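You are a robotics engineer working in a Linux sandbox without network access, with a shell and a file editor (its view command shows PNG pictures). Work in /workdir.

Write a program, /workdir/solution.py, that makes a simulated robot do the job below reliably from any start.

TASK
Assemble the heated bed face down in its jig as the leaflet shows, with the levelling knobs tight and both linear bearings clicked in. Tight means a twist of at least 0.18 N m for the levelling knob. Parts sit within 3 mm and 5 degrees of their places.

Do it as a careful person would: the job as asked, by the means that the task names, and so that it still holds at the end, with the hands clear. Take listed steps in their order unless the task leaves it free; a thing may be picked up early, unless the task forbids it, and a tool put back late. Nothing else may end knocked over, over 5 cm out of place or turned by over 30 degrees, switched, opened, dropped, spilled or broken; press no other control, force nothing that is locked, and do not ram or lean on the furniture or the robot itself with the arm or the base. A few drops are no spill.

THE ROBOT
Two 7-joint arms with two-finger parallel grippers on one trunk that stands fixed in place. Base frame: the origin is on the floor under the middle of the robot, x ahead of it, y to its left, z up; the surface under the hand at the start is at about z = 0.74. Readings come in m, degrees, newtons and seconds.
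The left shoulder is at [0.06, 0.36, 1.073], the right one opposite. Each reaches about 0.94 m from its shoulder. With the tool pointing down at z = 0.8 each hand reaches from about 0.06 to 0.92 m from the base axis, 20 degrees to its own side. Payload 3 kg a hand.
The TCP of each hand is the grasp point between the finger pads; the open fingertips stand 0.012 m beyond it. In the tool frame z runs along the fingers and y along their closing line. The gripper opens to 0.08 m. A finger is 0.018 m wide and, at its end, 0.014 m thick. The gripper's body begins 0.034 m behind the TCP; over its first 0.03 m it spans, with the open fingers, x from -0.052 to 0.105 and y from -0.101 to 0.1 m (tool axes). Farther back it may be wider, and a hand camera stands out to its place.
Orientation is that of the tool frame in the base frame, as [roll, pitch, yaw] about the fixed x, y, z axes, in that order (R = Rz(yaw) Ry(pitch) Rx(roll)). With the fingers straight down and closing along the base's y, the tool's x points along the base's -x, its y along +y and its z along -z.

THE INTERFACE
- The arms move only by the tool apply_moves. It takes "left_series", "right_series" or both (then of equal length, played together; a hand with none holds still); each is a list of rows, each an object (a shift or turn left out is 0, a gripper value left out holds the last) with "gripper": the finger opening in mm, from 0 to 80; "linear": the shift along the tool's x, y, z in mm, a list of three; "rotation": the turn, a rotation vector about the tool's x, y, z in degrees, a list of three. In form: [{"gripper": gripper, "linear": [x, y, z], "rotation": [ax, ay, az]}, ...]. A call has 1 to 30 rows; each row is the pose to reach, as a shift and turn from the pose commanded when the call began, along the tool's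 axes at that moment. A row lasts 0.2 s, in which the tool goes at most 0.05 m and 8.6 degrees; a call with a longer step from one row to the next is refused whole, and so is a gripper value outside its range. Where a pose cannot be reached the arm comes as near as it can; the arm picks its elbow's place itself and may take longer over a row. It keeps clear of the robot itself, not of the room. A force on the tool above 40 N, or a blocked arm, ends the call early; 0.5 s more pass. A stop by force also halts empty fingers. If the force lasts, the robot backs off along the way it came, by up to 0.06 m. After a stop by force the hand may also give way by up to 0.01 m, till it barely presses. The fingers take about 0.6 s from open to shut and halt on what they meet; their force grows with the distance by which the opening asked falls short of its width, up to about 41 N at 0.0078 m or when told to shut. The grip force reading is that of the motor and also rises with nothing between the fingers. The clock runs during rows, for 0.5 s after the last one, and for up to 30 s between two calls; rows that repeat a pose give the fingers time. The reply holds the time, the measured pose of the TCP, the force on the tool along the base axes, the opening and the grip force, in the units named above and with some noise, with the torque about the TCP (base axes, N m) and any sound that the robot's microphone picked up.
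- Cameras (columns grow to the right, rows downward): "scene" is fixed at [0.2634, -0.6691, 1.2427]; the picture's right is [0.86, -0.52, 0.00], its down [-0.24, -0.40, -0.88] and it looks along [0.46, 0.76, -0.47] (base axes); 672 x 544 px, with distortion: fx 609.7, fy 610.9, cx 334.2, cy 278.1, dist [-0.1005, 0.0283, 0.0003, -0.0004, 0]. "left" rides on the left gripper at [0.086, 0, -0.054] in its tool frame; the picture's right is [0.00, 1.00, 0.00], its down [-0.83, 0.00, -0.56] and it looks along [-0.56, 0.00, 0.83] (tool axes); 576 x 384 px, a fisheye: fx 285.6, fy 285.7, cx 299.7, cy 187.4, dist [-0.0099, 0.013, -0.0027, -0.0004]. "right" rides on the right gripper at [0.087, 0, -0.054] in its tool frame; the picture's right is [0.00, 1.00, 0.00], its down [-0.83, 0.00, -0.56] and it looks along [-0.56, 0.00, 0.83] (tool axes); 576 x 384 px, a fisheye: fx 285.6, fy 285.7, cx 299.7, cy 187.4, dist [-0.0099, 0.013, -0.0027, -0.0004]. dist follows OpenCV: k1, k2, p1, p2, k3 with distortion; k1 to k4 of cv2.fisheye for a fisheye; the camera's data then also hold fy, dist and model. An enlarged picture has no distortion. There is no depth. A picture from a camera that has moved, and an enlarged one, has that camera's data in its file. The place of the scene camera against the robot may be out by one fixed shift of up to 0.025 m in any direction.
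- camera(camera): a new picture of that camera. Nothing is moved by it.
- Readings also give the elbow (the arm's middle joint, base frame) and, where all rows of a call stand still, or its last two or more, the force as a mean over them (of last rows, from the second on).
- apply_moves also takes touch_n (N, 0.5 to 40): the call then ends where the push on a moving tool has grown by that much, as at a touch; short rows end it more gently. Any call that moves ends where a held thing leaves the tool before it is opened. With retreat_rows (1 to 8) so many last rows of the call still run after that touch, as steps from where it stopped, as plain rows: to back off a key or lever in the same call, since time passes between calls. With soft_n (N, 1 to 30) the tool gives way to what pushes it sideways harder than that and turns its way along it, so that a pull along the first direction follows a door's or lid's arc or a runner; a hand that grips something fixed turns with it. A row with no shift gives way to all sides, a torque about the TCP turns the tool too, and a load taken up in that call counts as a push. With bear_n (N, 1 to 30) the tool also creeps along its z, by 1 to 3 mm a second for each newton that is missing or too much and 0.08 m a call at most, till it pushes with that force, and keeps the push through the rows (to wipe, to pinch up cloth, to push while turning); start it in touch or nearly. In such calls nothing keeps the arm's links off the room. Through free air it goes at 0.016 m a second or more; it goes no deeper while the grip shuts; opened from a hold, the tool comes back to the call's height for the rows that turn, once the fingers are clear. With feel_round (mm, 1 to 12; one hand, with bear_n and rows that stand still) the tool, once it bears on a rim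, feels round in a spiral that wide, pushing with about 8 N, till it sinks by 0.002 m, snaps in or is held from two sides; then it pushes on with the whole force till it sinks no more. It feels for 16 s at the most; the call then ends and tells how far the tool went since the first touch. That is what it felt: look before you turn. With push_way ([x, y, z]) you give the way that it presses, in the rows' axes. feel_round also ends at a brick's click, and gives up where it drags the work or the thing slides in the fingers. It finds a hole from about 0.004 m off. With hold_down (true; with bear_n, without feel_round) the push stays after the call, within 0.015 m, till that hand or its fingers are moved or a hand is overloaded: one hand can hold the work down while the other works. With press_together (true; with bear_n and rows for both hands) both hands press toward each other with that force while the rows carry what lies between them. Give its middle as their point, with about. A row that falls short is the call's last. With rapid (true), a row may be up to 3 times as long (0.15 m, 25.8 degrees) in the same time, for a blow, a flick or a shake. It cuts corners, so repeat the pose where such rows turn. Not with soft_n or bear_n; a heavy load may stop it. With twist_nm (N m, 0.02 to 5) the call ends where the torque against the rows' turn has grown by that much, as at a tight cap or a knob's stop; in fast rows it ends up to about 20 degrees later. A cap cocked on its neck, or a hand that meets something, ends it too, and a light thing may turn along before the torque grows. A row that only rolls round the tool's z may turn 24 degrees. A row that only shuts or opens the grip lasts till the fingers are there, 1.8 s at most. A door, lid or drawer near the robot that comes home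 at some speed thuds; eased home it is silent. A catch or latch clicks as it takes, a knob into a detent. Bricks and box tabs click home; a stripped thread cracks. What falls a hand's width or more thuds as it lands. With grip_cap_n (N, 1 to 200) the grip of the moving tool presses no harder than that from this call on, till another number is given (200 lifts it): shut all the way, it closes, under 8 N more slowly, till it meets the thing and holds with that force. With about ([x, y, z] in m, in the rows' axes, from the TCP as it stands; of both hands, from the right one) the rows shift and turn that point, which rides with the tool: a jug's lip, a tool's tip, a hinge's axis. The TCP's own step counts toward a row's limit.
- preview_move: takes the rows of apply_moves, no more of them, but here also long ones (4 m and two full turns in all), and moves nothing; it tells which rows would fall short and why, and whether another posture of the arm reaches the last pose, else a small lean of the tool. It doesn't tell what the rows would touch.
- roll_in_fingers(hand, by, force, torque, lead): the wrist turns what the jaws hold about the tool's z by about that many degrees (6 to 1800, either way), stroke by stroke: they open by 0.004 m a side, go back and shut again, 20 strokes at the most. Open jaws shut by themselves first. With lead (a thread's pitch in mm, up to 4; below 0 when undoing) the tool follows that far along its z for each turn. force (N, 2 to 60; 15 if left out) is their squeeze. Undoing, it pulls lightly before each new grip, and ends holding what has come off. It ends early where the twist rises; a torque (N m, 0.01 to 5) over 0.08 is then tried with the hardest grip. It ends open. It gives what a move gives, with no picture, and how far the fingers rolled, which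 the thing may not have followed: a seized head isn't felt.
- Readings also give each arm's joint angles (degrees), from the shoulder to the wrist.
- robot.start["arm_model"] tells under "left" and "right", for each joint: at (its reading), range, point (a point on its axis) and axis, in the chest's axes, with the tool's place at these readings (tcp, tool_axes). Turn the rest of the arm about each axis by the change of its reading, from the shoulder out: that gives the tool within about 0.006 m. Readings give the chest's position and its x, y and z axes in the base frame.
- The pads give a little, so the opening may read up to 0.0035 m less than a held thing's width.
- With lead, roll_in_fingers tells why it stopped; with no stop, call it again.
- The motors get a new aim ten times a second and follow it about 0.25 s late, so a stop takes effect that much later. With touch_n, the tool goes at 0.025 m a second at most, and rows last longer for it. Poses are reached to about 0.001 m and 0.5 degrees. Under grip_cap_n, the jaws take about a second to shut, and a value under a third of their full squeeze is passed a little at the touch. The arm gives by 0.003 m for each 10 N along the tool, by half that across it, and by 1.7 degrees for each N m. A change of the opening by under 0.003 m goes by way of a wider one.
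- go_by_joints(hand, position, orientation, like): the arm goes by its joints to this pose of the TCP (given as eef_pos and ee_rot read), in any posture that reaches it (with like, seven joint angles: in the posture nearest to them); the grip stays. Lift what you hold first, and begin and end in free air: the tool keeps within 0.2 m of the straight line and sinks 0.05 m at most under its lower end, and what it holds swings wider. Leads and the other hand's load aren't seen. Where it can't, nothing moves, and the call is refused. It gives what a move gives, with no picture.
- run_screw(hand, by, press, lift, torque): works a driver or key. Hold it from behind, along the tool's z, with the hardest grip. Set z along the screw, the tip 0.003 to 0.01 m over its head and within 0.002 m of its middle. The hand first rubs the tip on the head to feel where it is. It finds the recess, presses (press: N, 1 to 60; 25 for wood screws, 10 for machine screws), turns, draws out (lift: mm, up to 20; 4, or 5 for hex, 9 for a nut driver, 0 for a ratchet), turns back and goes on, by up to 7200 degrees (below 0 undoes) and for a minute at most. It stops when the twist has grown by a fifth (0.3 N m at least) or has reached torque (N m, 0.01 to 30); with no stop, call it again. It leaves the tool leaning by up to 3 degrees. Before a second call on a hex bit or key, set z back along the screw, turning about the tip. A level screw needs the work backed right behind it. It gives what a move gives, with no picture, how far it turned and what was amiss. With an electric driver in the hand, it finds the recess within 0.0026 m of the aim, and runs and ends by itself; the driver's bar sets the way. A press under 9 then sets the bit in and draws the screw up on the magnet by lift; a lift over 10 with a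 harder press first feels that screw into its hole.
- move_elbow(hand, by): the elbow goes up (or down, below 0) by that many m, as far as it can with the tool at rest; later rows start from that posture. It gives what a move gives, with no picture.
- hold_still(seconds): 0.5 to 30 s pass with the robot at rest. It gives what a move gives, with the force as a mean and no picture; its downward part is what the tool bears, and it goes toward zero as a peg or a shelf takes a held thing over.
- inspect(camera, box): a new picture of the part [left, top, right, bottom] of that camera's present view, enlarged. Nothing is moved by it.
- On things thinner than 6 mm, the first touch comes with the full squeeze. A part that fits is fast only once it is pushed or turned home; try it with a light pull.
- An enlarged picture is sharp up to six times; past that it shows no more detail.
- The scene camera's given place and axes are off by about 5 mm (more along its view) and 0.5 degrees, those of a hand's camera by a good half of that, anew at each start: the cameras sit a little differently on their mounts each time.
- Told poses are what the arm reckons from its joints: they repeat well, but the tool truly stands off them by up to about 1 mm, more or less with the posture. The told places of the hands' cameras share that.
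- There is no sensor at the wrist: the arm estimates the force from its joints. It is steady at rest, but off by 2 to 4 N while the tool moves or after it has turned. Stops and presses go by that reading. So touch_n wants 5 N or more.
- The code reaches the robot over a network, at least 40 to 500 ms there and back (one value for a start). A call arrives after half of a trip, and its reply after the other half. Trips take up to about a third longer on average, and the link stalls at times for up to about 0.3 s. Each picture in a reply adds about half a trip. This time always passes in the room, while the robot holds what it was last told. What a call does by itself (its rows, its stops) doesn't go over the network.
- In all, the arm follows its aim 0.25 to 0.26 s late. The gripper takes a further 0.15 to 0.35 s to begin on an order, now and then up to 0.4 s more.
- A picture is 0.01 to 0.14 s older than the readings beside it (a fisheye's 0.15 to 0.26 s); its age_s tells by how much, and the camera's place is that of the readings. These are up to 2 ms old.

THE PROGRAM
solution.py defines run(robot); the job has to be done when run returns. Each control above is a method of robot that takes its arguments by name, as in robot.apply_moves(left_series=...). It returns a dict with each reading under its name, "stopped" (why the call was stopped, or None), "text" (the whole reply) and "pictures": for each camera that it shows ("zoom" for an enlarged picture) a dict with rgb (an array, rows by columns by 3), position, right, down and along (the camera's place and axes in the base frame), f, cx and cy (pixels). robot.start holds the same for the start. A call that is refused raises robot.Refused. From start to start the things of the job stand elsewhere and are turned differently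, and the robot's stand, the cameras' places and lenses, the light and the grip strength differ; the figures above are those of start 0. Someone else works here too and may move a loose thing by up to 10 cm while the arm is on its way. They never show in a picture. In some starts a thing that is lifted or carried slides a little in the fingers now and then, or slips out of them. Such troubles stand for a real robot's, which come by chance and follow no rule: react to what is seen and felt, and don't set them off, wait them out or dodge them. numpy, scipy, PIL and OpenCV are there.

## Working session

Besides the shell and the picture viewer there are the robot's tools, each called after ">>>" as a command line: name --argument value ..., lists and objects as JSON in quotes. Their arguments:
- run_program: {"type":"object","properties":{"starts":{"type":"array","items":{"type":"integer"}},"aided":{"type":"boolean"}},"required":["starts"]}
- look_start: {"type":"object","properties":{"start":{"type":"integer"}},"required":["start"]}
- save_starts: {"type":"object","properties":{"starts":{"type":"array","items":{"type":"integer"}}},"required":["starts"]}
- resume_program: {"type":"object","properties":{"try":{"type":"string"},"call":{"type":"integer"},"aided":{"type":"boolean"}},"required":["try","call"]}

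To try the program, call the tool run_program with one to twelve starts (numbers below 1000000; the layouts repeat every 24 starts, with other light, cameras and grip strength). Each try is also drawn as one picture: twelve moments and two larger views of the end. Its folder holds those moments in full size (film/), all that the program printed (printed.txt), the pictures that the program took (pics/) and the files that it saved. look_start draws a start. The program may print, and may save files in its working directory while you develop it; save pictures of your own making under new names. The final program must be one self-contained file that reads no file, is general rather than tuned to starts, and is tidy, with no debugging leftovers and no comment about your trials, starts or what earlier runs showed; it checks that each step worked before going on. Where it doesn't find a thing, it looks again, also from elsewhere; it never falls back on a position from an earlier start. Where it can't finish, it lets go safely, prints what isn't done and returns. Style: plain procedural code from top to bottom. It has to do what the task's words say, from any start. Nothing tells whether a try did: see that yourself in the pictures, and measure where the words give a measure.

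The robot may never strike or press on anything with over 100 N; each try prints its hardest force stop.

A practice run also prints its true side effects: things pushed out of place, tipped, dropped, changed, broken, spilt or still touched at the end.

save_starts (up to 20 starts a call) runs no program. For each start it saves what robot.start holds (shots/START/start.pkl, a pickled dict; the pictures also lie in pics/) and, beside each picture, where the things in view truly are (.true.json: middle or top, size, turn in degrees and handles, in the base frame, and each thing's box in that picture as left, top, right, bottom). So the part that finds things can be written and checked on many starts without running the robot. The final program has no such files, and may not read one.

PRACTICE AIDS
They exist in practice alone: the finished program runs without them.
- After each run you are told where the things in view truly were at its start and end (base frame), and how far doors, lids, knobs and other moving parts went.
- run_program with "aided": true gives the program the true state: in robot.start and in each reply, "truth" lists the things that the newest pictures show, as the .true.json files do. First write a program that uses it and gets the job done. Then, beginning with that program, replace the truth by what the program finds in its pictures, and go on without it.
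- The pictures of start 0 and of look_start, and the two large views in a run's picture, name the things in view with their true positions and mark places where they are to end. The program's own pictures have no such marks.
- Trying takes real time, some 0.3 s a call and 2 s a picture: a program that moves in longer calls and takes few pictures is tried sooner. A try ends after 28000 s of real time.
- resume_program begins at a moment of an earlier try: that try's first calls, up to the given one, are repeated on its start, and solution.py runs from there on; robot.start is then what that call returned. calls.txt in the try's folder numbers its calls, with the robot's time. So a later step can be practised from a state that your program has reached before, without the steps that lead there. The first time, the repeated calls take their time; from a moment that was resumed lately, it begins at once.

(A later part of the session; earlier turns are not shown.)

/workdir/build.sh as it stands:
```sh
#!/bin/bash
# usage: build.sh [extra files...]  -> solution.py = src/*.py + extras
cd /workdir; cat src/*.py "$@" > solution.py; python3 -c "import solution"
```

```bash
cd /workdir && ./build.sh && wc solution.py && diff -r src src_v030 && echo same && sed -n 1,420p solution.py
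```

```text
 1366  9113 66633 solution.py
same
"""Assemble the heated bed in its jig, in the leaflet's order.

The hand cameras first chart the table from above. Each part is then picked out in that chart, located by fitting
the outline of a simple solid to a close picture, taken, measured again in the fingers, lowered into its place and
checked. A part that the fitting hand cannot take as it lies is first set down upright on a free spot.

Lengths are in mm and angles in degrees. A pose is a 4 x 4 matrix, in the base frame unless said otherwise.
"""
from contextlib import suppress
from itertools import product, takewhile
from operator import itemgetter
from types import SimpleNamespace

import cv2
import numpy as np
from numpy.linalg import inv, norm
from scipy.ndimage import gaussian_filter1d, maximum_filter, median_filter, minimum_filter1d
from scipy.spatial.transform import Rotation


# ---------------------------------------------------------------- poses and solids

def frame(at=(0, 0, 0), yaw=0.0, turn=(0, 0, 0)):
    """The pose at a point, turned by yaw about z and then by a rotation vector."""
    pose = np.eye(4)
    pose[:3, :3] = cv2.Rodrigues(np.radians(np.array(turn, float)))[0] @ cv2.Rodrigues(np.radians([0.0, 0.0, yaw]))[0]
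    pose[:3, 3] = at
    return pose


def apply(pose, points):
    return np.asarray(points, float) @ pose[:3, :3].T + pose[:3, 3]


def raised(pose, height):
    return frame((0, 0, height)) @ pose


def turn_of(pose):
    return Rotation.from_matrix(pose[:3, :3]).as_rotvec(degrees=True)


def heading(vector):
    return np.degrees(np.arctan2(vector[1], vector[0]))


def swing(start, end):
    """The shortest rotation vector that takes one direction to another."""
    axis = np.cross(start, end)
    return axis / (norm(axis) + 1e-12) * np.degrees(np.arctan2(norm(axis), np.dot(start, end)))


def tilt(pose):
    return np.degrees(np.arccos(np.clip(pose[2, 2], -1, 1)))


def gripping(point, yaw, lean=0.0, roll=0.0):
    """The tool pose with the pads' ends at a point. A lean above 0 lowers the camera; a roll lowers one finger."""
    return frame(point, yaw) @ frame(turn=(roll, 0, 0)) @ frame(turn=(0, 180 - lean, 0)) @ frame((0, 0, -7))


def lattice(xs, ys, zs):
    return np.stack(np.meshgrid(xs, ys, zs, indexing='ij'), -1).reshape(-1, 3).astype(float)


def circle(radius, x=0.0, y=0.0, count=48):
    angle = np.arange(count) * 2 * np.pi / count
    return np.c_[x + radius * np.cos(angle), y + radius * np.sin(angle)]


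def rectangle(x0, x1, y0, y1, radius=0.0):
    """An anticlockwise loop from the corner (x1, y1) on; a rounded corner has seven points."""
    x0, x1, y0, y1 = x0 + radius, x1 - radius, y0 + radius, y1 - radius
    arc = np.linspace(0, np.pi / 2, 7 if radius else 1)
    return np.array([(x + radius * np.cos(angle), y + radius * np.sin(angle))
                     for k, (x, y) in enumerate([(x1, y1), (x0, y1), (x0, y0), (x1, y0)])
                     for angle in arc + k * np.pi / 2])


def prism(outer, z0, z1, holes=(), turn=(0, 0, 0), spacing=1.0):
    """A solid: its faces, and samples of its edges (point, direction, normals of the two faces that meet there)."""
    loops = [outer] + [hole[::-1] for hole in holes]
    ends = [[np.c_[loop, np.full(len(loop), z)] for loop in loops] for z in (z0, z1)]
    up = np.array([0.0, 0.0, 1.0])
    faces, edges = list(ends), []
    for low, high in zip(*ends):
        out = np.cross(low - np.roll(low, 1, 0), up)
        out /= norm(out, axis=1, keepdims=True)
        for i in range(len(low)):
            faces.append([[low[i - 1], low[i], high[i], high[i - 1]]])
            for a, b, other in ((low[i - 1], low[i], -up), (high[i - 1], high[i], up),
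                                (low[i - 1], high[i - 1], out[i - 1])):
                count = max(1, round(norm(b - a) / spacing))
                edges += [(a + (b - a) * (k + 0.5) / count, (b - a) / norm(b - a), out[i], other)
                          for k in range(count)]
    pose = frame(turn=turn)
    return SimpleNamespace(faces=[[apply(pose, loop) for loop in face] for face in faces], edges=apply(pose, edges))


def union(*solids):
    return SimpleNamespace(faces=[face for solid in solids for face in solid.faces],
                           edges=np.concatenate([solid.edges for solid in solids]))


def lowest(solid, pose):
    return apply(pose, solid.edges[:, 0])[:, 2].min()


def guide_solid():
    """Origin under the screw hole; the pin hole and the cable channel lie toward -x."""
    plate = rectangle(-36.8, 9.1, -8, 8, 3.2)
    return union(prism(plate, 0, 2.5, [circle(4.5, x, 0, 24) for x in (0, -18)]),
                 prism(plate, 2.5, 3, [circle(2.9, x, 0, 24) for x in (0, -18)]),
                 prism(rectangle(-36.8, -23.2, -7.9, 18.7), 3, 7.8),
                 prism(rectangle(-36.8, -33.6, -7.9, 18.7), 7.8, 13.9),
                 prism(rectangle(-26.4, -23.2, -7.9, 18.7), 7.8, 13.9))


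def carriage_solid():
    """The plate alone. Origin under its middle, x along the bearings."""
    bar = rectangle(60, 80, -80, 80, 9)
    half = np.r_[[[60, -50]], bar[14:], bar[:14], [[60, 50]]]
    plate = np.r_[half, -half]
    return union(prism(plate, 0, 2.5, [circle(4.5, x, y, 16) for x, y in SCREWS], spacing=2),
                 prism(plate, 2.5, 3, [circle(3, x, y, 16) for x, y in SCREWS], spacing=2))


def clips_solid():
    """The black bearing clips and the black block on the carriage."""
    boxes = [(13, 23, 26.2, 28.6, 14.5), (13, 23, 45.4, 47.8, 14.5), (13, 23, 28.6, 45.4, 5.6),
             (23, 26, 26.2, 47.8, 9)]
    return union(prism(rectangle(-14.8, 14.8, -6.9, 6.9), 3, 18.6),
                 *[prism(rectangle(*sorted((u * x0, u * x1)), *sorted((v * y0, v * y1))), 3, top)
                   for (x0, x1, y0, y1, top), u, v in product(boxes, (-1, 1), (-1, 1))])


def knob_solid():
    lobed = circle(19.25 + 0.77 * np.cos(np.arange(96) * np.pi / 4), count=96)
    return union(prism(circle(7, count=24), 0, 3.4), prism(lobed, 3.4, 13))


def pads_solid(gap):
    """What a hand's camera sees of the two black finger pads, in the tool frame."""
    side = np.r_[rectangle(-8.7, 8.7, -9, 12, 5)[:14], [[-8.7, -5.4], [8.7, -5.4]]]
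    front = np.r_[side[:7], [[8.6, -5.4], [8.7, -5.4]]]
    return union(*[prism(loop, start, start + thick, turn=(90, 0, 0))
                   for loop, thick in ((side, 7.5), (front, 9.5)) for start in (gap / 2, -gap / 2 - thick)])


def hand_solid(gap):
    """The fingers and the lower edge of the gripper's body, slightly oversize, in the tool frame."""
    finger = np.array([(-12.5, 0), (6, 0), (6, 6), (26, 14), (26, 9), (36, 9), (36, 30), (26, 28), (-12.5, 15)])
    finger = finger + (0, gap / 2 - 0.4)
    return union(prism(finger, -9.5, 9.5, turn=(0, 90, 0), spacing=99),
                 prism(finger[::-1] * (1, -1), -9.5, 9.5, turn=(0, 90, 0), spacing=99),
                 *[prism(rectangle(-20, 0, y, y + 40), -45, -32, spacing=99) for y in range(-100, 100, 40)])


def hand_points(gap):
    """The points of the fingertips, the gripper's body and the camera that would touch something first."""
    across = np.linspace(-101, 101, 21)
    return np.r_[lattice([-9, -3, 3, 9], np.outer((-1, 1), gap / 2 + np.array([-2, 2, 6, 10, 14])).ravel(), [12]),
                 lattice([-25, 25], across, [-34]), lattice([-53, 35], across, [-46]),
                 lattice([70, 87, 103], range(-20, 21, 10), [-52])]


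# ---------------------------------------------------------------- the robot, the bed and the parts

TABLE = 740.0
CRUISE = TABLE + 72                             # a height of the TCP at which a held part clears the assembly
SIDE = {'left': 1, 'right': -1}
OTHER = {'left': 'right', 'right': 'left'}
SHOULDER = {'left': np.array([60.0, 360.0, 1073.0]), 'right': np.array([60.0, -360.0, 1073.0])}
DOWN = frame(turn=(0, 180, 0))                  # fingers down, camera toward the robot
MOUNT = frame((86, 0, -54), 90, (0, -34.2, 0))  # a hand's camera in its tool frame, before calibration
UP = np.array([0.0, 0.0, 1.0])

# The bed's frame lies on the table under its middle, with x toward the leaflet. The first screw has the pin beside it.
SCREWS = [(70, -70), (70, 70), (-70, 70), (-70, -70)]
SCREW_TOP = 37.0
PITCH, THREAD = 0.8, 4.9    # the screws' pitch, and the height over its seat at which a knob meets the thread
TIGHT = 0.18                # N m
BED = prism(rectangle(-90, 90, -90, 90), 2.9, 3, spacing=2)
BED.edges = BED.edges[abs(BED.edges[:, 0, :2]).min(1) < 54]     # the jig hides the corners

# A colour is (red - green, blue - green) over the brightness, in a picture balanced so that the table is neutral.
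GREY, TEAL = (-0.1, 0.29), (-0.55, 0.35)


def kind(name, solid, colour, middle, radius, grips, spins, rests, lean=0.0, tube=False):
    """A kind of part.

    grips lists (point, closing line, width) in the part's frame; it is fitted with the first one, at the given lean.
    spins tells how often it repeats in a turn about z, rests lists the turns in which it can lie besides upright.
    A tube is the same either way up, and the pads' grooves centre it.
    """
    twins = [frame(middle, 360 * k / spins, (flip, 0, 0)) @ frame(-np.array(middle))
             for flip in ((0, 180) if tube else (0,)) for k in range(spins)]
    point, line, width = grips[0]
    return SimpleNamespace(name=name, solid=solid, colour=colour, middle=np.array(middle, float), radius=radius,
                           grips=grips, hold=gripping(point, heading(line) - 90, lean), width=width, twins=twins,
                           rests=[(0, 0, 0)] + rests, tube=tube)


GUIDE = kind('cable guide', guide_solid(), (1.1, 0.05), (-17, 3, 6), 28,
             [((-30, 14.2, 9.8), (-1, 0, 0), 13.5), ((-30, 14.2, 9.8), (1, 0, 0), 13.5),
              ((-30, 5.4, 8), (0, 1, 0), 27), ((-30, 5.4, 8), (0, -1, 0), 27)],
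             1, [(90, 0, 0), (-90, 0, 0), (180, 0, 0), (0, -90, 0)], lean=6)
SHORT_SPACER = kind('short spacer', prism(circle(8), 0.3, 14.7), (-0.33, 1.0), (0, 0, 7.5), 11,
                    [((0, 0, 8), (0, 1, 0), 16), ((0, 0, 7.5), (0, 0, 1), 15)], 24, [(90, 0, 0)], tube=True)
SPACER = kind('spacer', prism(circle(8), 0.3, 17.7), (0.7, -0.52), (0, 0, 9), 12,
              [((0, 0, 11), (0, 1, 0), 16), ((0, 0, 9), (0, 0, 1), 18)], 24, [(90, 0, 0)], tube=True)
CARRIAGE = kind('carriage', carriage_solid(), GREY, (0, 0, 3), 110, [((0, 0, 10), (0, 1, 0), 14)], 2, [])
KNOB = kind('knob', knob_solid(), (0.07, -0.72), (0, 0, 8), 21,
            [((x, 0, 7), (0, 1, 0), 39.5) for x in (0, -11, 11)], 12, [(180, 0, 0), (90, 0, 0)])
BEARING = kind('bearing', prism(circle(7.5), -22.3, 22.3, turn=(0, 90, 0)), (-0.08, 0.22), (0, 0, 0), 24,
               [((x, 0, -1.3), (0, 1, 0), 14.5) for x in (0, -18, 18)] + [((0, 0, 0), (-1, 0, 0), 44.5)], 2, [])
CLIPS = clips_solid()
SEAL = prism(circle(6.3), -22.5, -22.4, turn=(0, 90, 0))    # a bearing's black end, toward the camera when held

job = SimpleNamespace()     # the robot, its latest readings and what has been seen; filled by run()


class Unfinished(Exception):
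    """The job cannot go on; the message tells why."""


# ---------------------------------------------------------------- moving

def send(control, **arguments):
    """Call one of the robot's controls and keep the readings and the sounds of its reply."""
    reply = getattr(job.robot, control)(**arguments)
    job.readings.update(reply)
    job.heard += str(reply.get('heard', ''))
    return reply


def tool(hand):
    pose = frame(np.array(job.readings[hand + '_eef_pos']) * 1000)
    pose[:3, :3] = Rotation.from_euler('xyz', job.readings[hand + '_ee_rot'], degrees=True).as_matrix()
    return pose


def gap(hand):
    return job.readings[hand + '_finger_gap'] * 1000


def holding(hand):
    return gap(hand) > 2 and job.readings[hand + '_finger_force'] > 8


def lean_and_twist(hand, pose):
    """A tool pose's lean from the vertical (a rotation vector) and about the angle that it asks of the last joint."""
    lean = swing(-UP, pose[:3, 2])
    yaw = heading(-(frame(turn=-lean) @ pose)[:3, 0])
    return lean, (SIDE[hand] * (yaw - heading(pose[:3, 3] - SHOULDER[hand])) + 230) % 360 - 230


def strain(hand, pose):
    """How far the last joint is from the middle of its range, in right angles."""
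    return abs(lean_and_twist(hand, pose)[1] + 50) / 90


def stretch(hand, pose):
    """The distance from the shoulder to the wrist's centre that a tool pose needs; 719 mm with a straight arm."""
    shoulder = apply(inv(pose), SHOULDER[hand])
    return np.hypot(norm(shoulder[:2]) - 88, shoulder[2] + 207)


def reachable(hand, pose):
    out = (pose[:3, 3] - SHOULDER[hand])[:2]
    pointing_out = np.degrees(np.arcsin(pose[:2, 2] @ out / norm(out)))     # the sixth joint limits this
    return (240 < stretch(hand, pose) < 717 and -190 < lean_and_twist(hand, pose)[1] < 80
            and pointing_out < (norm(out) - 310) / 6)


def leeway(pose, points):
    """How far some points of the tool frame keep from the leaflets, which lean back from their feet."""
    x, y, z = apply(pose, points).T
    return (np.interp(y, GRID[0, :, 1], job.backdrop) + 0.55 * (z - TABLE) - x).min()


def path(hand, start, goal, step):
    """Tool poses along a straight line, gentle at both ends, turning the way that the last joint allows."""
    (lean0, twist0), (lean1, twist1) = lean_and_twist(hand, start), lean_and_twist(hand, goal)
    yaw0 = heading(start[:3, 3] - SHOULDER[hand]) + SIDE[hand] * twist0
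    yaw1 = heading(goal[:3, 3] - SHOULDER[hand]) + SIDE[hand] * twist1
    shift = goal[:3, 3] - start[:3, 3]
    count = int(max(norm(shift) / step, np.hypot(yaw1 - yaw0, norm(lean1 - lean0)) / 7) + 0.9)
    shares = np.append(np.arange(0.5, count) / count, 1) if count else []
    return [frame(start[:3, 3] + s * shift, yaw0 + s * (yaw1 - yaw0), lean0 + s * (lean1 - lean0)) @ DOWN
            for s in shares]


def play(hand, steps, **options):
    """Go through tool poses and finger openings. Tells whether nothing stopped the hand.

    The rows of a call count from the pose that was last commanded, so that is kept as the hand's aim.
    """
    for first in range(0, len(steps), 30):
        start, rows = job.aim[hand], []
        for step in steps[first:first + 30]:
            if np.ndim(step):
                job.aim[hand] = step
            local = inv(start) @ job.aim[hand]
            rows.append(dict(linear=local[:3, 3].round(4).tolist(), rotation=turn_of(local).round(4).tolist()))
            if not np.ndim(step):
                rows[-1]['gripper'] = float(np.clip(step, 0, 80))
        reply = send('apply_moves', **{hand + '_series': rows}, **options)
        astray = inv(job.aim[hand]) @ tool(hand)
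        if reply['stopped'] or 'out of reach' in reply['text'] or norm(astray[:3, 3]) > 15 or norm(turn_of(astray)) > 4:
            job.aim[hand] = tool(hand)
            return False
    return True


def fly(hand, *goals, step=40.0):
    """Go through free air from pose to pose. There the tool follows its aim, so the reading corrects the aim."""
    poses = [pose for start, goal in zip((tool(hand),) + goals, goals) for pose in path(hand, start, goal, step)]
    poses.append(goals[-1])
    if not all(play(hand, poses[first:first + 24]) for first in range(0, len(poses), 24)):
        return False
    off = inv(goals[-1]) @ tool(hand)
    share = 1.0 if norm(off[:3, 3]) > 1.5 or norm(turn_of(off)) > 1 else 0.35
    job.aim[hand] = goals[-1] @ frame(share * off[:3, 3], turn=share * turn_of(off))
    return True


def creep(hand, goal, touch=10, step=3.5):
    """Go slowly to a tool pose. Tells whether the hand got there without touching anything."""
    return play(hand, path(hand, tool(hand), goal, step) + [goal], touch_n=touch)


def cruising(pose):
    return raised(pose, max(0, CRUISE - pose[2, 3]))


def cross(hand, goal, load=None):
    """Go to a tool pose above all that lies on the table, drawing back from the leaflets where they are in the way."""
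    points = hand_points(80) if load is None else np.r_[hand_points(80), load]
    start, end = cruising(tool(hand)), cruising(goal)
    for back in (0, 50, 100, 160):
        way = [start, frame((-back, 0, 0)) @ start, frame((-back, 0, 0)) @ end, end]
        poses = [pose for a, b in zip(way, way[1:]) for pose in path(hand, a, b, 20)]
        if all(leeway(pose, points) > 8 and stretch(hand, pose) < 718 for pose in poses):
            break
    return fly(hand, *way, goal)


def wound(hand):
    """Whether the upper arm has turned so far about itself that it costs reach."""
    return abs(job.readings[hand + '_joint angles'][2]) > 70


def park(hand):
    place = frame((500, 540 * SIDE[hand], 980)) @ DOWN
    if norm((tool(hand) - place)[:3, 3]) > 20 and cross(hand, place) and wound(hand):
        with suppress(job.robot.Refused):
            send('go_by_joints', hand=hand, position=job.readings[hand + '_eef_pos'],
                 orientation=job.readings[hand + '_ee_rot'], like=[0, 10, 0, 130, 0, 50, 0])
            job.aim[hand] = tool(hand)


def travel(hand, goal, load=None):
    """Get the other hand out of the way and go to a tool pose, with a load given as points in the tool frame."""
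    park(OTHER[hand])
    if load is None and wound(hand):
        park(hand)
    return cross(hand, goal, load)


def let_go(hand, opening=0):
    """Take the push off, open a little or to a given opening, rise and open fully."""
    play(hand, [tool(hand), max(opening, gap(hand) + 4.5)])
    fly(hand, raised(job.aim[hand], 55), step=14)
    play(hand, [80])


# ---------------------------------------------------------------- pictures and outlines

def make_view(hand, picture):
    """A picture with its camera's pose and lens, its colours against the table's, and a mask of the hand in it."""
    balanced = cv2.GaussianBlur(np.float32(picture['rgb']), (0, 0), 0.7) / job.wood[hand]
    light = balanced.mean(2) + 0.05
    view = SimpleNamespace(eye=tool(hand) @ job.mount[hand], lens=picture, light=light,
                           colour=(balanced[..., ::2] - balanced[..., 1:2]) / light[..., None])
    view.hidden = cv2.dilate(silhouette(view, hand_solid(gap(hand)), tool(hand)), np.ones((7, 7), np.uint8))
    return view


def look(hand):
    return make_view(hand, send('camera', camera=hand)['pictures'][hand])


def look_at(hand, point, radius):
    """An enlarged view of what lies within a radius of a point."""
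    camera = SimpleNamespace(eye=tool(hand) @ job.mount[hand], lens=job.lens[hand])
    size = np.array(camera.lens['rgb'].shape[1::-1])
    centre = np.clip(project(camera, point), 10, size - 10)
    half = np.clip(camera.lens['f'] * radius / norm(point - camera.eye[:3, 3]), 45, 190)
    box = np.r_[np.maximum(centre - half, 0), np.minimum(centre + half, size)]
    return make_view(hand, send('inspect', camera=hand, box=[int(edge) for edge in box])['pictures']['zoom'])


def project(view, points):
    local, lens = apply(inv(view.eye), points), view.lens
    if lens.get('model') == 'fisheye':
        off = norm(local[..., :2], axis=-1, keepdims=True) + 1e-9
        angle = np.arctan2(off, local[..., 2:])
        flat = local[..., :2] / off * angle * np.polyval([*lens['dist'][::-1], 1], np.minimum(angle, 1.3) ** 2)
    else:
        flat = local[..., :2] / np.maximum(local[..., 2:], 1.0)
    return flat * lens['f'] + (lens['cx'], lens['cy'])


def sample(image, pixels, outside=None):
    """The image's values at an array of pixels; beyond its border the given value, or else the border's own."""
    grid = np.float32(pixels).reshape(len(pixels), -1, 2)
    border = dict(borderMode=cv2.BORDER_REPLICATE) if outside is None else dict(borderValue=outside)
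    return cv2.remap(image, grid, None, cv2.INTER_LINEAR, **border).reshape(pixels.shape[:-1] + image.shape[2:])
```

```bash
cd /workdir && sed -n 421,860p solution.py
```

```text
def likeness(view, colour):
    """About 1 where the view has that colour, 0 on the table and on other colours."""
    scaled = np.float32(colour) / np.dot(colour, colour)
    along, across = view.colour @ scaled, view.colour @ (scaled[::-1] * (1, -1))
    return np.float32(np.clip(np.minimum(along, 3 - along) - 2 * np.maximum(abs(across) - 0.2, 0), 0, 1))


def dimness(view):
    """About 1 on the bed and 0 on the carriage, which is as grey as the bed but brighter."""
    return np.float32(np.clip((0.85 - view.light) / 0.25, 0, 1))


def darkness(view):
    return np.float32(np.clip(-np.log(view.light + 0.1) / 1.5, 0, 1))


def silhouette(view, solid, pose):
    mask = np.zeros(view.light.shape, np.uint8)
    loops = [loop for face in solid.faces for loop in face]
    pixels = np.clip(project(view, apply(pose, np.concatenate(loops))), -1500, 2000)
    loops = iter(np.split(np.int32(np.round(pixels * 16)), np.cumsum([len(loop) for loop in loops])))
    for face in solid.faces:
        cv2.fillPoly(mask, [next(loops) for _ in face], 1, shift=4)
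    return mask


def hide(view, things):
    """Mask some (part, pose) pairs in a view."""
    for part, pose in things:
        view.hidden |= cv2.dilate(silhouette(view, part.solid, pose), np.ones((11, 11), np.uint8))


def floor_at(spots):
    """The height of the table, the bed or the fitted carriage, whichever is on top at one or more spots."""
    x, y, _ = np.moveaxis(abs(apply(inv(job.bed), spots)), -1, 0)
    carriage = any(part is CARRIAGE for part, _ in job.fitted) & (np.maximum(x, y) < 80) & ((x < 50) | (y > 60))
    return TABLE + 3 * (np.maximum(x, y) < 90) + 21 * carriage


def under_carriage(view, points):
    """Which points the fitted carriage hides in a view."""
    sight, depth = view.eye[:3, 3] - points, TABLE + 23 - points[:, 2]
    return (depth > 3) & (floor_at(points + sight * (depth / sight[:, 2])[:, None]) > TABLE + 3)


def outline(view, solid, pose):
    """The visible samples of a solid's outline: their points on the solid, their pixels and outward normals."""
    point, along, first, second = solid.edges.transpose(1, 0, 2)
    sight = point - apply(inv(pose), view.eye[:3, 3])
    rim = (sight * first).sum(1) * (sight * second).sum(1) < 0
    point, along, out = point[rim], along[rim], (first + second)[rim]
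    pixel = project(view, apply(pose, point))
    normal = (project(view, apply(pose, point + 0.1 * along)) - pixel)[:, ::-1] * (1, -1)
    normal *= np.sign((normal * (project(view, apply(pose, point + 0.1 * out)) - pixel)).sum(1, keepdims=True))
    normal /= norm(normal, axis=1, keepdims=True) + 1e-12
    seen = (sample(silhouette(view, solid, pose), pixel + 2 * normal, 1) == 0) & (sample(view.hidden, pixel, 1) == 0)
    seen &= ~under_carriage(view, apply(pose, point))
    return point[seen], pixel[seen], normal[seen]


def find_steps(image, pixel, normal, span):
    """How far along each normal, within a span, the image drops most steeply, and by how much it drops."""
    stride = max(0.8, span / 6) / 3
    offset = np.arange(-span - 9 * stride, span + 9.1 * stride, stride)
    profile = sample(image, pixel[:, None] + offset[:, None] * normal[:, None])
    drop, offset = -7.5 * gaussian_filter1d(profile, 3, axis=1, order=1)[:, 9:-9], offset[9:-9]
    peak = (drop[:, 1:-1] >= drop[:, :-2]) & (drop[:, 1:-1] > drop[:, 2:])
    rating = np.where(peak, drop[:, 1:-1], 0) * np.exp(-0.7 * (offset[1:-1] / span) ** 2)
    best = rating.argmax(1) + 1
    before, top, after = (drop[np.arange(len(pixel)), best + k] for k in (-1, 0, 1))
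    fine = np.clip(0.5 * (before - after) / np.minimum(before - 2 * top + after, -1e-9), -0.5, 0.5)
    return offset[best] + fine * stride, np.where(rating.max(1) > 0, top, 0)


def fit(sights, solid, guess, axes, doubt, reach):
    """Shift and turn a solid till its outline lies on the edges of what is bright in some (view, image) pairs.

    doubt tells how far the guess may be off along and about the given axes, reach how far in pixels.
    Gives the pose and the share of the outline that found its edge.
    """
    change, doubt = np.zeros(6), np.array(doubt, float) + 1e-6

    def posed(by):
        return axes @ frame(by[:3], turn=by[3:]) @ inv(axes) @ guess

    for span in [s for s in (90, 60, 40, 24, 16, 10, 6, 4, 4) if s <= reach]:
        found = []
        for view, image in sights:
            point, pixel, normal = outline(view, solid, posed(change))
            if len(point):
                moved = np.array([project(view, apply(posed(change + 0.01 * unit), point)) for unit in np.eye(6)])
                found.append((((moved - pixel) * normal).sum(2).T * 100, *find_steps(image, pixel, normal, span)))
        if not found:
            return guess, 0.0
        slope, miss, drop = (np.concatenate(column) for column in zip(*found))
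        trust, step = np.clip((drop - 0.05) / 0.2, 0, 1), np.zeros(6)
        for scale in span * np.array([1, 0.6, 0.4, 0.3, 0.25, 0.25]):
            weighted = slope.T * trust / (1 + ((miss - slope @ step) / scale) ** 2) ** 2 * 400 / len(miss) / span ** 2
            step = np.linalg.solve(weighted @ slope + np.diag(doubt ** -2), weighted @ miss - change / doubt ** 2)
        change += step
    return posed(change), np.mean((abs(miss - slope @ step) < 2.5) & (trust > 0.1))


def calibrate(hand):
    """Correct the place of a hand's camera by where it sees the open finger pads."""
    pose = tool(hand)
    views = [look_at(hand, apply(pose, (0, side * (gap(hand) / 2 + 4), 3)), 22) for side in (-1, 1)]
    for view in views:
        view.hidden[:] = 0
    sights = [(view, -np.log(np.maximum(view.light, 0.3))) for view in views]
    seen, share = fit(sights, pads_solid(gap(hand)), pose, pose, (4, 4, 4, 0.4, 0, 0.4), 90)
    if share > 0.45:
        job.mount[hand] = inv(seen) @ pose @ job.mount[hand]


# ---------------------------------------------------------------- the chart of the table

CELL = 2.0
GRID = lattice(np.arange(260, 1060, CELL), np.arange(-660, 760, CELL), [TABLE + 5]).reshape(400, -1, 3)
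WORKPLACE = (400, 510)      # how far from the bed's middle its parts are sought, along x and y
LOOKOUTS = [(400, 150), (690, 150), (690, 430), (400, 450)]     # for the left hand; mirrored for the right


def cells(points):
    """Where points lie in the chart, as pixels."""
    return (np.asarray(points)[..., 1::-1] - GRID[0, 0, 1::-1]) / CELL


def clutter(view):
    """0 on the bare table, 1 on anything else."""
    return np.float32(np.clip(np.maximum(norm(view.colour, axis=-1) / 0.08 - 1.2, 3.5 - 10 * view.light), 0, 1))


def blank_chart():
    """The table from above: its colours, how aslant each spot was seen, and votes on whether it is bare."""
    shape = GRID.shape[:2]
    return SimpleNamespace(colour=np.zeros(shape + (2,), np.float32), light=np.zeros(shape, np.float32),
                           slant=np.full(shape, 2.0), bare=np.zeros(shape))


def paint_chart(view, *held):
    """Enter a view in the chart, leaving out the small fitted parts and a held (part, pose)."""
    hide(view, [(part, pose) for part, pose in job.fitted if part is not CARRIAGE] + list(held))
    pixels, sight, chart = project(view, GRID), GRID - view.eye[:3, 3], job.chart
    seen = (sample(view.hidden, pixels, 1) == 0) & (sight @ view.eye[:3, 2] > 0.55 * norm(sight, axis=2))
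    slant = norm(sight[..., :2], axis=2) / -sight[..., 2]
    fresh = seen & (slant < np.maximum(chart.slant, 0.9))
    chart.colour[fresh] = sample(view.colour, pixels)[fresh]
    chart.light[fresh] = sample(view.light, pixels)[fresh]
    chart.slant[fresh] = slant[fresh]
    chart.bare += (seen & (slant < 2)) * (0.6 - cv2.medianBlur(sample(clutter(view), pixels), 5))


def wipe_chart(view, part, pose):
    """Take a part off the chart, as a view has entered it."""
    mask = sample(silhouette(view, part.solid, pose), project(view, GRID), 0)
    mask = cv2.dilate(mask, cv2.getStructuringElement(cv2.MORPH_ELLIPSE, (5, 5))) > 0
    job.chart.colour[mask], job.chart.light[mask], job.chart.slant[mask] = 0, 1, 2


def survey():
    """Chart the whole table, each time from other places, and calibrate a camera that still needs it."""
    job.chart, job.surveys = blank_chart(), job.surveys + 1
    shift = frame([(-30, -40, -40), (0, 0, 0), (30, 50, -20)][job.surveys % 3])
    for hand in ('right', 'left'):
        for x, y in LOOKOUTS[::-SIDE[hand]]:
            travel(hand, shift @ frame((x, y * SIDE[hand], 1000)) @ DOWN)
            if job.mount[hand] is MOUNT:
                calibrate(hand)
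            paint_chart(look(hand))


def hover(hand, spot, height, twist=0):
    """Bring a hand as nearly over a spot as it gets."""
    out = (spot - SHOULDER[hand]) * (1, 1, 0)
    for distance in np.arange(max(norm(out), 330), 320, -15):
        x, y, _ = SHOULDER[hand] + distance * out / norm(out)
        pose = frame((x, y, TABLE + height), heading(out) + twist * SIDE[hand]) @ DOWN
        if stretch(hand, pose) < 700 and leeway(pose, hand_points(80)) > 15:
            break
    travel(hand, pose)


def glance(hand, spot, height):
    """Look at a spot from above and enter that view in the chart."""
    hover(hand, spot, height)
    view = look(hand)
    paint_chart(view)
    return view


def stand_out(image, mask, margin, weight=2):
    """For each place of a mask's centre, by how much the image is brighter under the mask than in a margin round it."""
    ring = cv2.dilate(mask, cv2.getStructuringElement(cv2.MORPH_ELLIPSE, (2 * margin + 1,) * 2)) - mask
    kernel = mask / max(mask.sum(), 1) - weight * ring / max(ring.sum(), 1)
    return cv2.filter2D(image, -1, np.float32(kernel), borderType=cv2.BORDER_REPLICATE)


def footprint(solid, pose, radius):
    """A solid that lies round the origin, as the chart would show it."""
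    half = int(radius / CELL) + 8
    above = SimpleNamespace(eye=frame((0, 0, 1e4), 90, (0, 180, 0)), light=np.zeros((2 * half + 1,) * 2),
                            lens=dict(f=1e4 / CELL, cx=half, cy=half))
    return silhouette(above, solid, pose)


def spot_bed():
    """The bed's rough pose, by the four corners of its jig, or None."""
    corner = np.array([(106, 106), (62, 106), (62, 91), (91, 91), (91, 62), (106, 62)])
    jig = union(*[prism(corner, 0, 6, turn=(0, 0, yaw), spacing=99) for yaw in (0, 90, 180, 270)])
    yaws, teal = range(-12, 13, 2), likeness(job.chart, TEAL)
    scores = np.array([stand_out(teal, footprint(jig, frame(yaw=yaw), 130), 3) for yaw in yaws])
    k, row, column = np.unravel_index(scores.argmax(), scores.shape)
    return frame((*GRID[row, column, :2], TABLE), yaws[k]) if scores.max() > 0.15 else None


def spot_backdrop():
    """For each column of the chart, the x beyond the bed where the bare table ends for good: the foot of a leaflet."""
    patches = cv2.connectedComponents(np.uint8((job.chart.bare > 0) | (GRID[..., 0] < job.bed[0, 3] + 110)))[1]
    bare = np.uint8(patches == patches[0, 0])
    bare[-1] = 0
    ahead = cv2.dilate(bare, np.ones((65, 1), np.uint8), anchor=(0, 0))
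    return minimum_filter1d(median_filter(GRID[ahead.argmin(0), 0, 0], 61), 7)


def spot_parts(part):
    """The likely places of loose parts of a kind, as (score, point)."""
    image, off_bed = likeness(job.chart, part.colour), abs(apply(inv(job.bed), GRID))[..., :2]
    if part is SPACER:      # the tape in the middle of the bed has its colour
        image[off_bed.max(2) < 13] *= 0.3
    elif part is CARRIAGE:
        image *= 1 - dimness(job.chart) * (off_bed.max(2) < 93)
    elif part is BEARING:   # its sides mirror the table, which leaves a narrow grey streak
        image[off_bed.max(2) < 93] = 0
        image = np.sqrt(cv2.morphologyEx(image, cv2.MORPH_TOPHAT, np.ones((11, 11), np.uint8)))
    turns = [frame(yaw=yaw) @ frame(-part.middle) for yaw in range(0, 360 // len(part.twins), 10)]
    score = np.max([stand_out(image, footprint(part.solid, turn, part.radius), 6) for turn in turns], axis=0)
    score *= (GRID[..., 0] < np.minimum(job.backdrop, 1020) - 4) & (off_bed < WORKPLACE).all(2)
    peaks = np.argwhere((score == maximum_filter(score, part.radius)) & (score > 0.12))
    return [(score[row, column], GRID[row, column]) for row, column in peaks]


# ---------------------------------------------------------------- locating things closely

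def showing(view, part):
    """About 1 where an enlarged view may show a part of some kind, and 0 elsewhere."""
    image = likeness(view, part.colour)
    return image * (1 - dimness(view) * silhouette(view, BED, job.bed)) if part is CARRIAGE else image


def shrunk(view, image):
    """An enlarged view at a quarter of its size, with what is not masked of an image as its light."""
    lens = dict(f=view.lens['f'] / 4, cx=(view.lens['cx'] - 1.5) / 4, cy=(view.lens['cy'] - 1.5) / 4)
    light = cv2.resize(image * (view.hidden == 0), None, fx=0.25, fy=0.25, interpolation=cv2.INTER_AREA)
    return SimpleNamespace(eye=view.eye, lens=lens, light=light)


def slide(small, solid, pose, limit):
    """Slide a solid on its level to where it best covers what is bright in a shrunk view: its score and pose."""
    scores = stand_out(small.light, silhouette(small, solid, pose), 6)
    middle = apply(pose, solid.edges[:, 0].mean(0))
    shifts = lattice(*[np.linspace(-limit, limit, 61)] * 2, [0])
    centre = np.array(scores.shape[::-1]) // 2
    scores = sample(scores, centre + project(small, middle + shifts) - project(small, middle))
    return scores.max(), frame(shifts[scores.argmax()]) @ pose


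def match(view, part, spot):
    """The best of the ways in which a part may lie near a spot: its score and rough pose."""
    small, rated = shrunk(view, showing(view, part)), []
    for rest, yaw in product(part.rests, range(0, 360, 10)):
        pose = frame(spot, yaw) @ frame(turn=rest) @ frame(-part.middle)
        rated.append(slide(small, part.solid, raised(pose, floor_at(spot) - lowest(part.solid, pose)), 24))
    return max(rated, key=itemgetter(0))


def refine(views, part, guess, axes, doubt, reach):
    """Fit a part to some views; a bearing, whose sides mirror what is round it, by its black end."""
    if part is BEARING:
        return fit([(view, darkness(view)) for view in views], SEAL, guess, axes, doubt, reach)
    sights = [(view, showing(view, part)) for view in views]
    guesses = [guess @ frame(yaw=yaw) for yaw in ((0, -10, 10) if part is KNOB else (0,))]
    return max((fit(sights, part.solid, guess, axes, doubt, reach) for guess in guesses), key=itemgetter(1))


def end_in_view(view, pose):
    """Whether a view faces the black end of a bearing."""
    sight = apply(inv(pose), view.eye[:3, 3]) - SEAL.edges[:, 0].mean(0)
    return sight[0] < -0.25 * norm(sight)


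def measure_loose(view, part, guess):
    """The pose of a loose part that lies about as guessed, and the share of its outline that fits."""
    if part is BEARING:
        if not end_in_view(view, guess):        # only a rough pose is to be had
            score, pose = slide(shrunk(view, showing(view, part)), part.solid, guess, 6)
            return pose, float(score > 0.15)
        guess = slide(shrunk(view, darkness(view)), SEAL, guess, 9)[1]
    axes = frame(apply(guess, SEAL.edges[:, 0].mean(0) if part is BEARING else part.middle))
    pose, share = refine([view], part, guess, axes, (3, 3, 0.4, 0, 0, 8 * (not part.tube or tilt(guess) > 45)), 40)
    if share < 0.85:
        askew, better = refine([view], part, pose, axes, (4, 4, 5, 12, 12, 8), 40)
        pose, share = (askew, better) if better > share + 0.12 else (pose, share)
    return pose, share


def face_up(views, pose):
    """A knob's pose, turned over if the shading shows its hub on the other face; the outline hardly tells."""
    sights = [apply(inv(pose), view.eye[:3, 3]) - KNOB.middle for view in views]
    rise, view = max(zip([sight[2] / norm(sight) for sight in sights], views), key=lambda pair: abs(pair[0]))
    rings = [np.c_[circle(radius), np.full(48, 13 if rise > 0 else 3.4)] for radius in np.arange(5, 11, 0.5)]
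    hub = np.median(np.ptp(sample(np.log(view.light), project(view, apply(pose, rings))), axis=0)) > 0.24
    return pose @ frame((0, 0, 16.4), turn=(180, 0, 0)) if abs(rise) > 0.25 and hub == (rise > 0) else pose


def match_askew(views, part, spot):
    """The pose of a part that leans or hangs on something near a spot, and the share of its outline that fits."""
    smalls = [shrunk(view, showing(view, part)) for view in views]
    points, cover = (spot + lattice(range(-40, 41, 2), range(-40, 41, 2), range(0, 48, 2))).reshape(41, -1, 3), 0
    for small in smalls:
        blur = small.lens['f'] * part.radius / 2 / norm(spot - small.eye[:3, 3])
        blurred = cv2.GaussianBlur(small.light, (0, 0), blur, borderType=cv2.BORDER_CONSTANT)
        cover += np.log(sample(blurred, project(small, points), 0) + 0.01)
    middle, rated = frame(points.reshape(-1, 3)[cover.argmax()]), []
    leans = range(0, 31, 10) if part is CARRIAGE else range(0, 181, 20)
    for yaw, lean, spin in product(range(0, 360, 20), leans, range(0, 360 // len(part.twins), 30)):
        pose = middle @ frame(yaw=yaw) @ frame(yaw=spin, turn=(lean, 0, 0)) @ frame(-part.middle)
        pose = raised(pose, max(0, TABLE - lowest(part.solid, pose)))
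        rated.append((sum(np.sum(silhouette(small, part.solid, pose) * (small.light - 0.4)) for small in smalls), pose))
    fits = [refine(views, part, pose, middle, [max(5, part.radius / 5)] * 3 + [15] * 3, 60)
            for score, pose in sorted(rated, key=itemgetter(0))[-6:] if score > 0]
    return max(fits, key=itemgetter(1), default=(middle, 0))


def look_for(hand, part, spot, margin):
    """An enlarged view round a spot, with the fitted parts of a kind masked."""
    view = look_at(hand, spot, part.radius + margin)
    hide(view, [(other, pose) for other, pose in job.fitted if other is part])
    return view


def confirm_bearing(hand, guess):
    """The pose of a bearing that lies on the table about as guessed, or None if no black end shows there."""
    for lying in sorted((guess @ twin for twin in BEARING.twins), key=lambda pose: apply(inv(pose), SHOULDER[hand])[0]):
        hover(hand, apply(lying, (-100, 0, 0)), 110)
        view = look_at(hand, lying[:3, 3], 40)
        pose, share = measure_loose(view, BEARING, lying)
        if end_in_view(view, lying) and share > 0.8:
            return pose
    return None


def locate(hand, part, spot):
    """The pose of a loose part near the spot that a hand hovers over, or None. In doubt it looks from two sides."""
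    view = look_for(hand, part, spot, 28)
    score, pose = match(view, part, spot)
    if part is BEARING:
        return confirm_bearing(hand, pose) if score > 0.2 and floor_at(pose[:3, 3]) == TABLE else None
    if part is KNOB:
        pose = face_up([view], pose)
    pose, share = measure_loose(view, part, raised(pose, floor_at(spot) - lowest(part.solid, pose)))
    if share > 0.8 and score > 0.15:
        return pose
    views = [look_for(hand, part, spot + 20 * UP, 45)]
    hover(hand, spot, tool(hand)[2, 3] - TABLE, -90)
    views.append(look_for(hand, part, spot + 20 * UP, 45))
    pose, share = match_askew(views, part, spot)
    if share < 0.62:
        return None
    return face_up(views, pose) if part is KNOB else pose


def measure_held(hand, part, held):
    """The pose of a held part in the tool frame, from a guess of it, or None."""
    pose = tool(hand) @ held
    spots = [((x, y, 3), 28) for x, y in SCREWS] if part is CARRIAGE else [(part.middle, part.radius + 12)]
    views = [look_at(hand, apply(pose, point), radius) for point, radius in spots]
    axes = tool(hand) @ frame((0, 0, 7))
    as_taken, slid = (0.4 if part.tube else 2, 1, 2, 1, 3, 3 if part is KNOB else 1), (5, 1.5, 5, 3, 15, 3)
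    for doubt, reach, needed in ((as_taken, 40, 0.75), (slid, 90, 0.6)):
        seen, share = refine(views, part, pose, axes, doubt, reach)
        if share > needed:
            return inv(tool(hand)) @ seen
    return None


def sight_bed(hand, yaw, height):
    """The bed's pose by its four edges, as seen from over its middle, or None."""
    travel(hand, job.bed @ frame((0, 0, height), yaw * SIDE[hand]) @ DOWN)
    views = [look_at(hand, apply(job.bed, (x, y, 3)), 45) for x, y in circle(88, count=4)]
    pose, share = fit([(view, -view.light) for view in views], BED, job.bed, job.bed, (5, 5, 2, 0, 0, 2), 40)
    return pose if share > 0.5 and abs(pose[2, 3] - TABLE) < 3 else None


def measure_bed(hand):
    """Locate the bed anew, since it has some play in its jig."""
    for yaw, height in ((-90, 150), (0, 170), (-45, 190)):
        pose = sight_bed(hand, yaw, height)
        if pose is not None:
            job.bed = pose
            return
    raise Unfinished('the bed is not seen lying in its jig')


def align_camera(hand):
    """Correct the tilt of a hand's camera by how far the bed seems to shift when the hand turns half round."""
    sightings = [sight_bed(hand, yaw, 150) for yaw in (10, -170)]
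    if all(pose is not None for pose in sightings):
        first, second = apply(inv(tool(hand)), [pose[:3, 3] for pose in sightings])
        job.mount[hand] = frame(turn=swing(second, first + second)) @ job.mount[hand]


def measure_fitted(hand, part, seat):
    """The pose of a part that lies in its seat or has caught above it, or None."""
    travel(hand, raised(seat @ part.hold, 55))
    view = look_at(hand, apply(seat, part.middle), min(part.radius + 20, 62))
    fits = []
    for height in np.arange(0, entry_height(part, seat) + 3, 5):
        guess = raised(seat, height)
        doubt = (2, 2, 4, 4, 4, 5) if height else (0.7, 0.7, 0.5, 1, 1, 4)
        if part is CARRIAGE:
            pose, share = fit([(view, darkness(view))], CLIPS, guess, guess, doubt, 16)
        else:
            pose, share = refine([view], part, guess, guess, doubt, 24)
        fits.append((share - 0.1 * (height > 0), pose))
    share, pose = max(fits, key=itemgetter(0))
    return pose if share > 0.5 else None


def within(part, off, shift, turn):
    """Whether a part's offset from a pose is small; a round part may be spun about its axis."""
    return norm(off[:3, 3]) < shift and (tilt(off) if len(part.twins) > 2 else norm(turn_of(off))) < turn


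def overlook(hand):
    """Two views of the whole bed, from places that are the same each time."""
    views = []
    for yaw in (0, -90):
```

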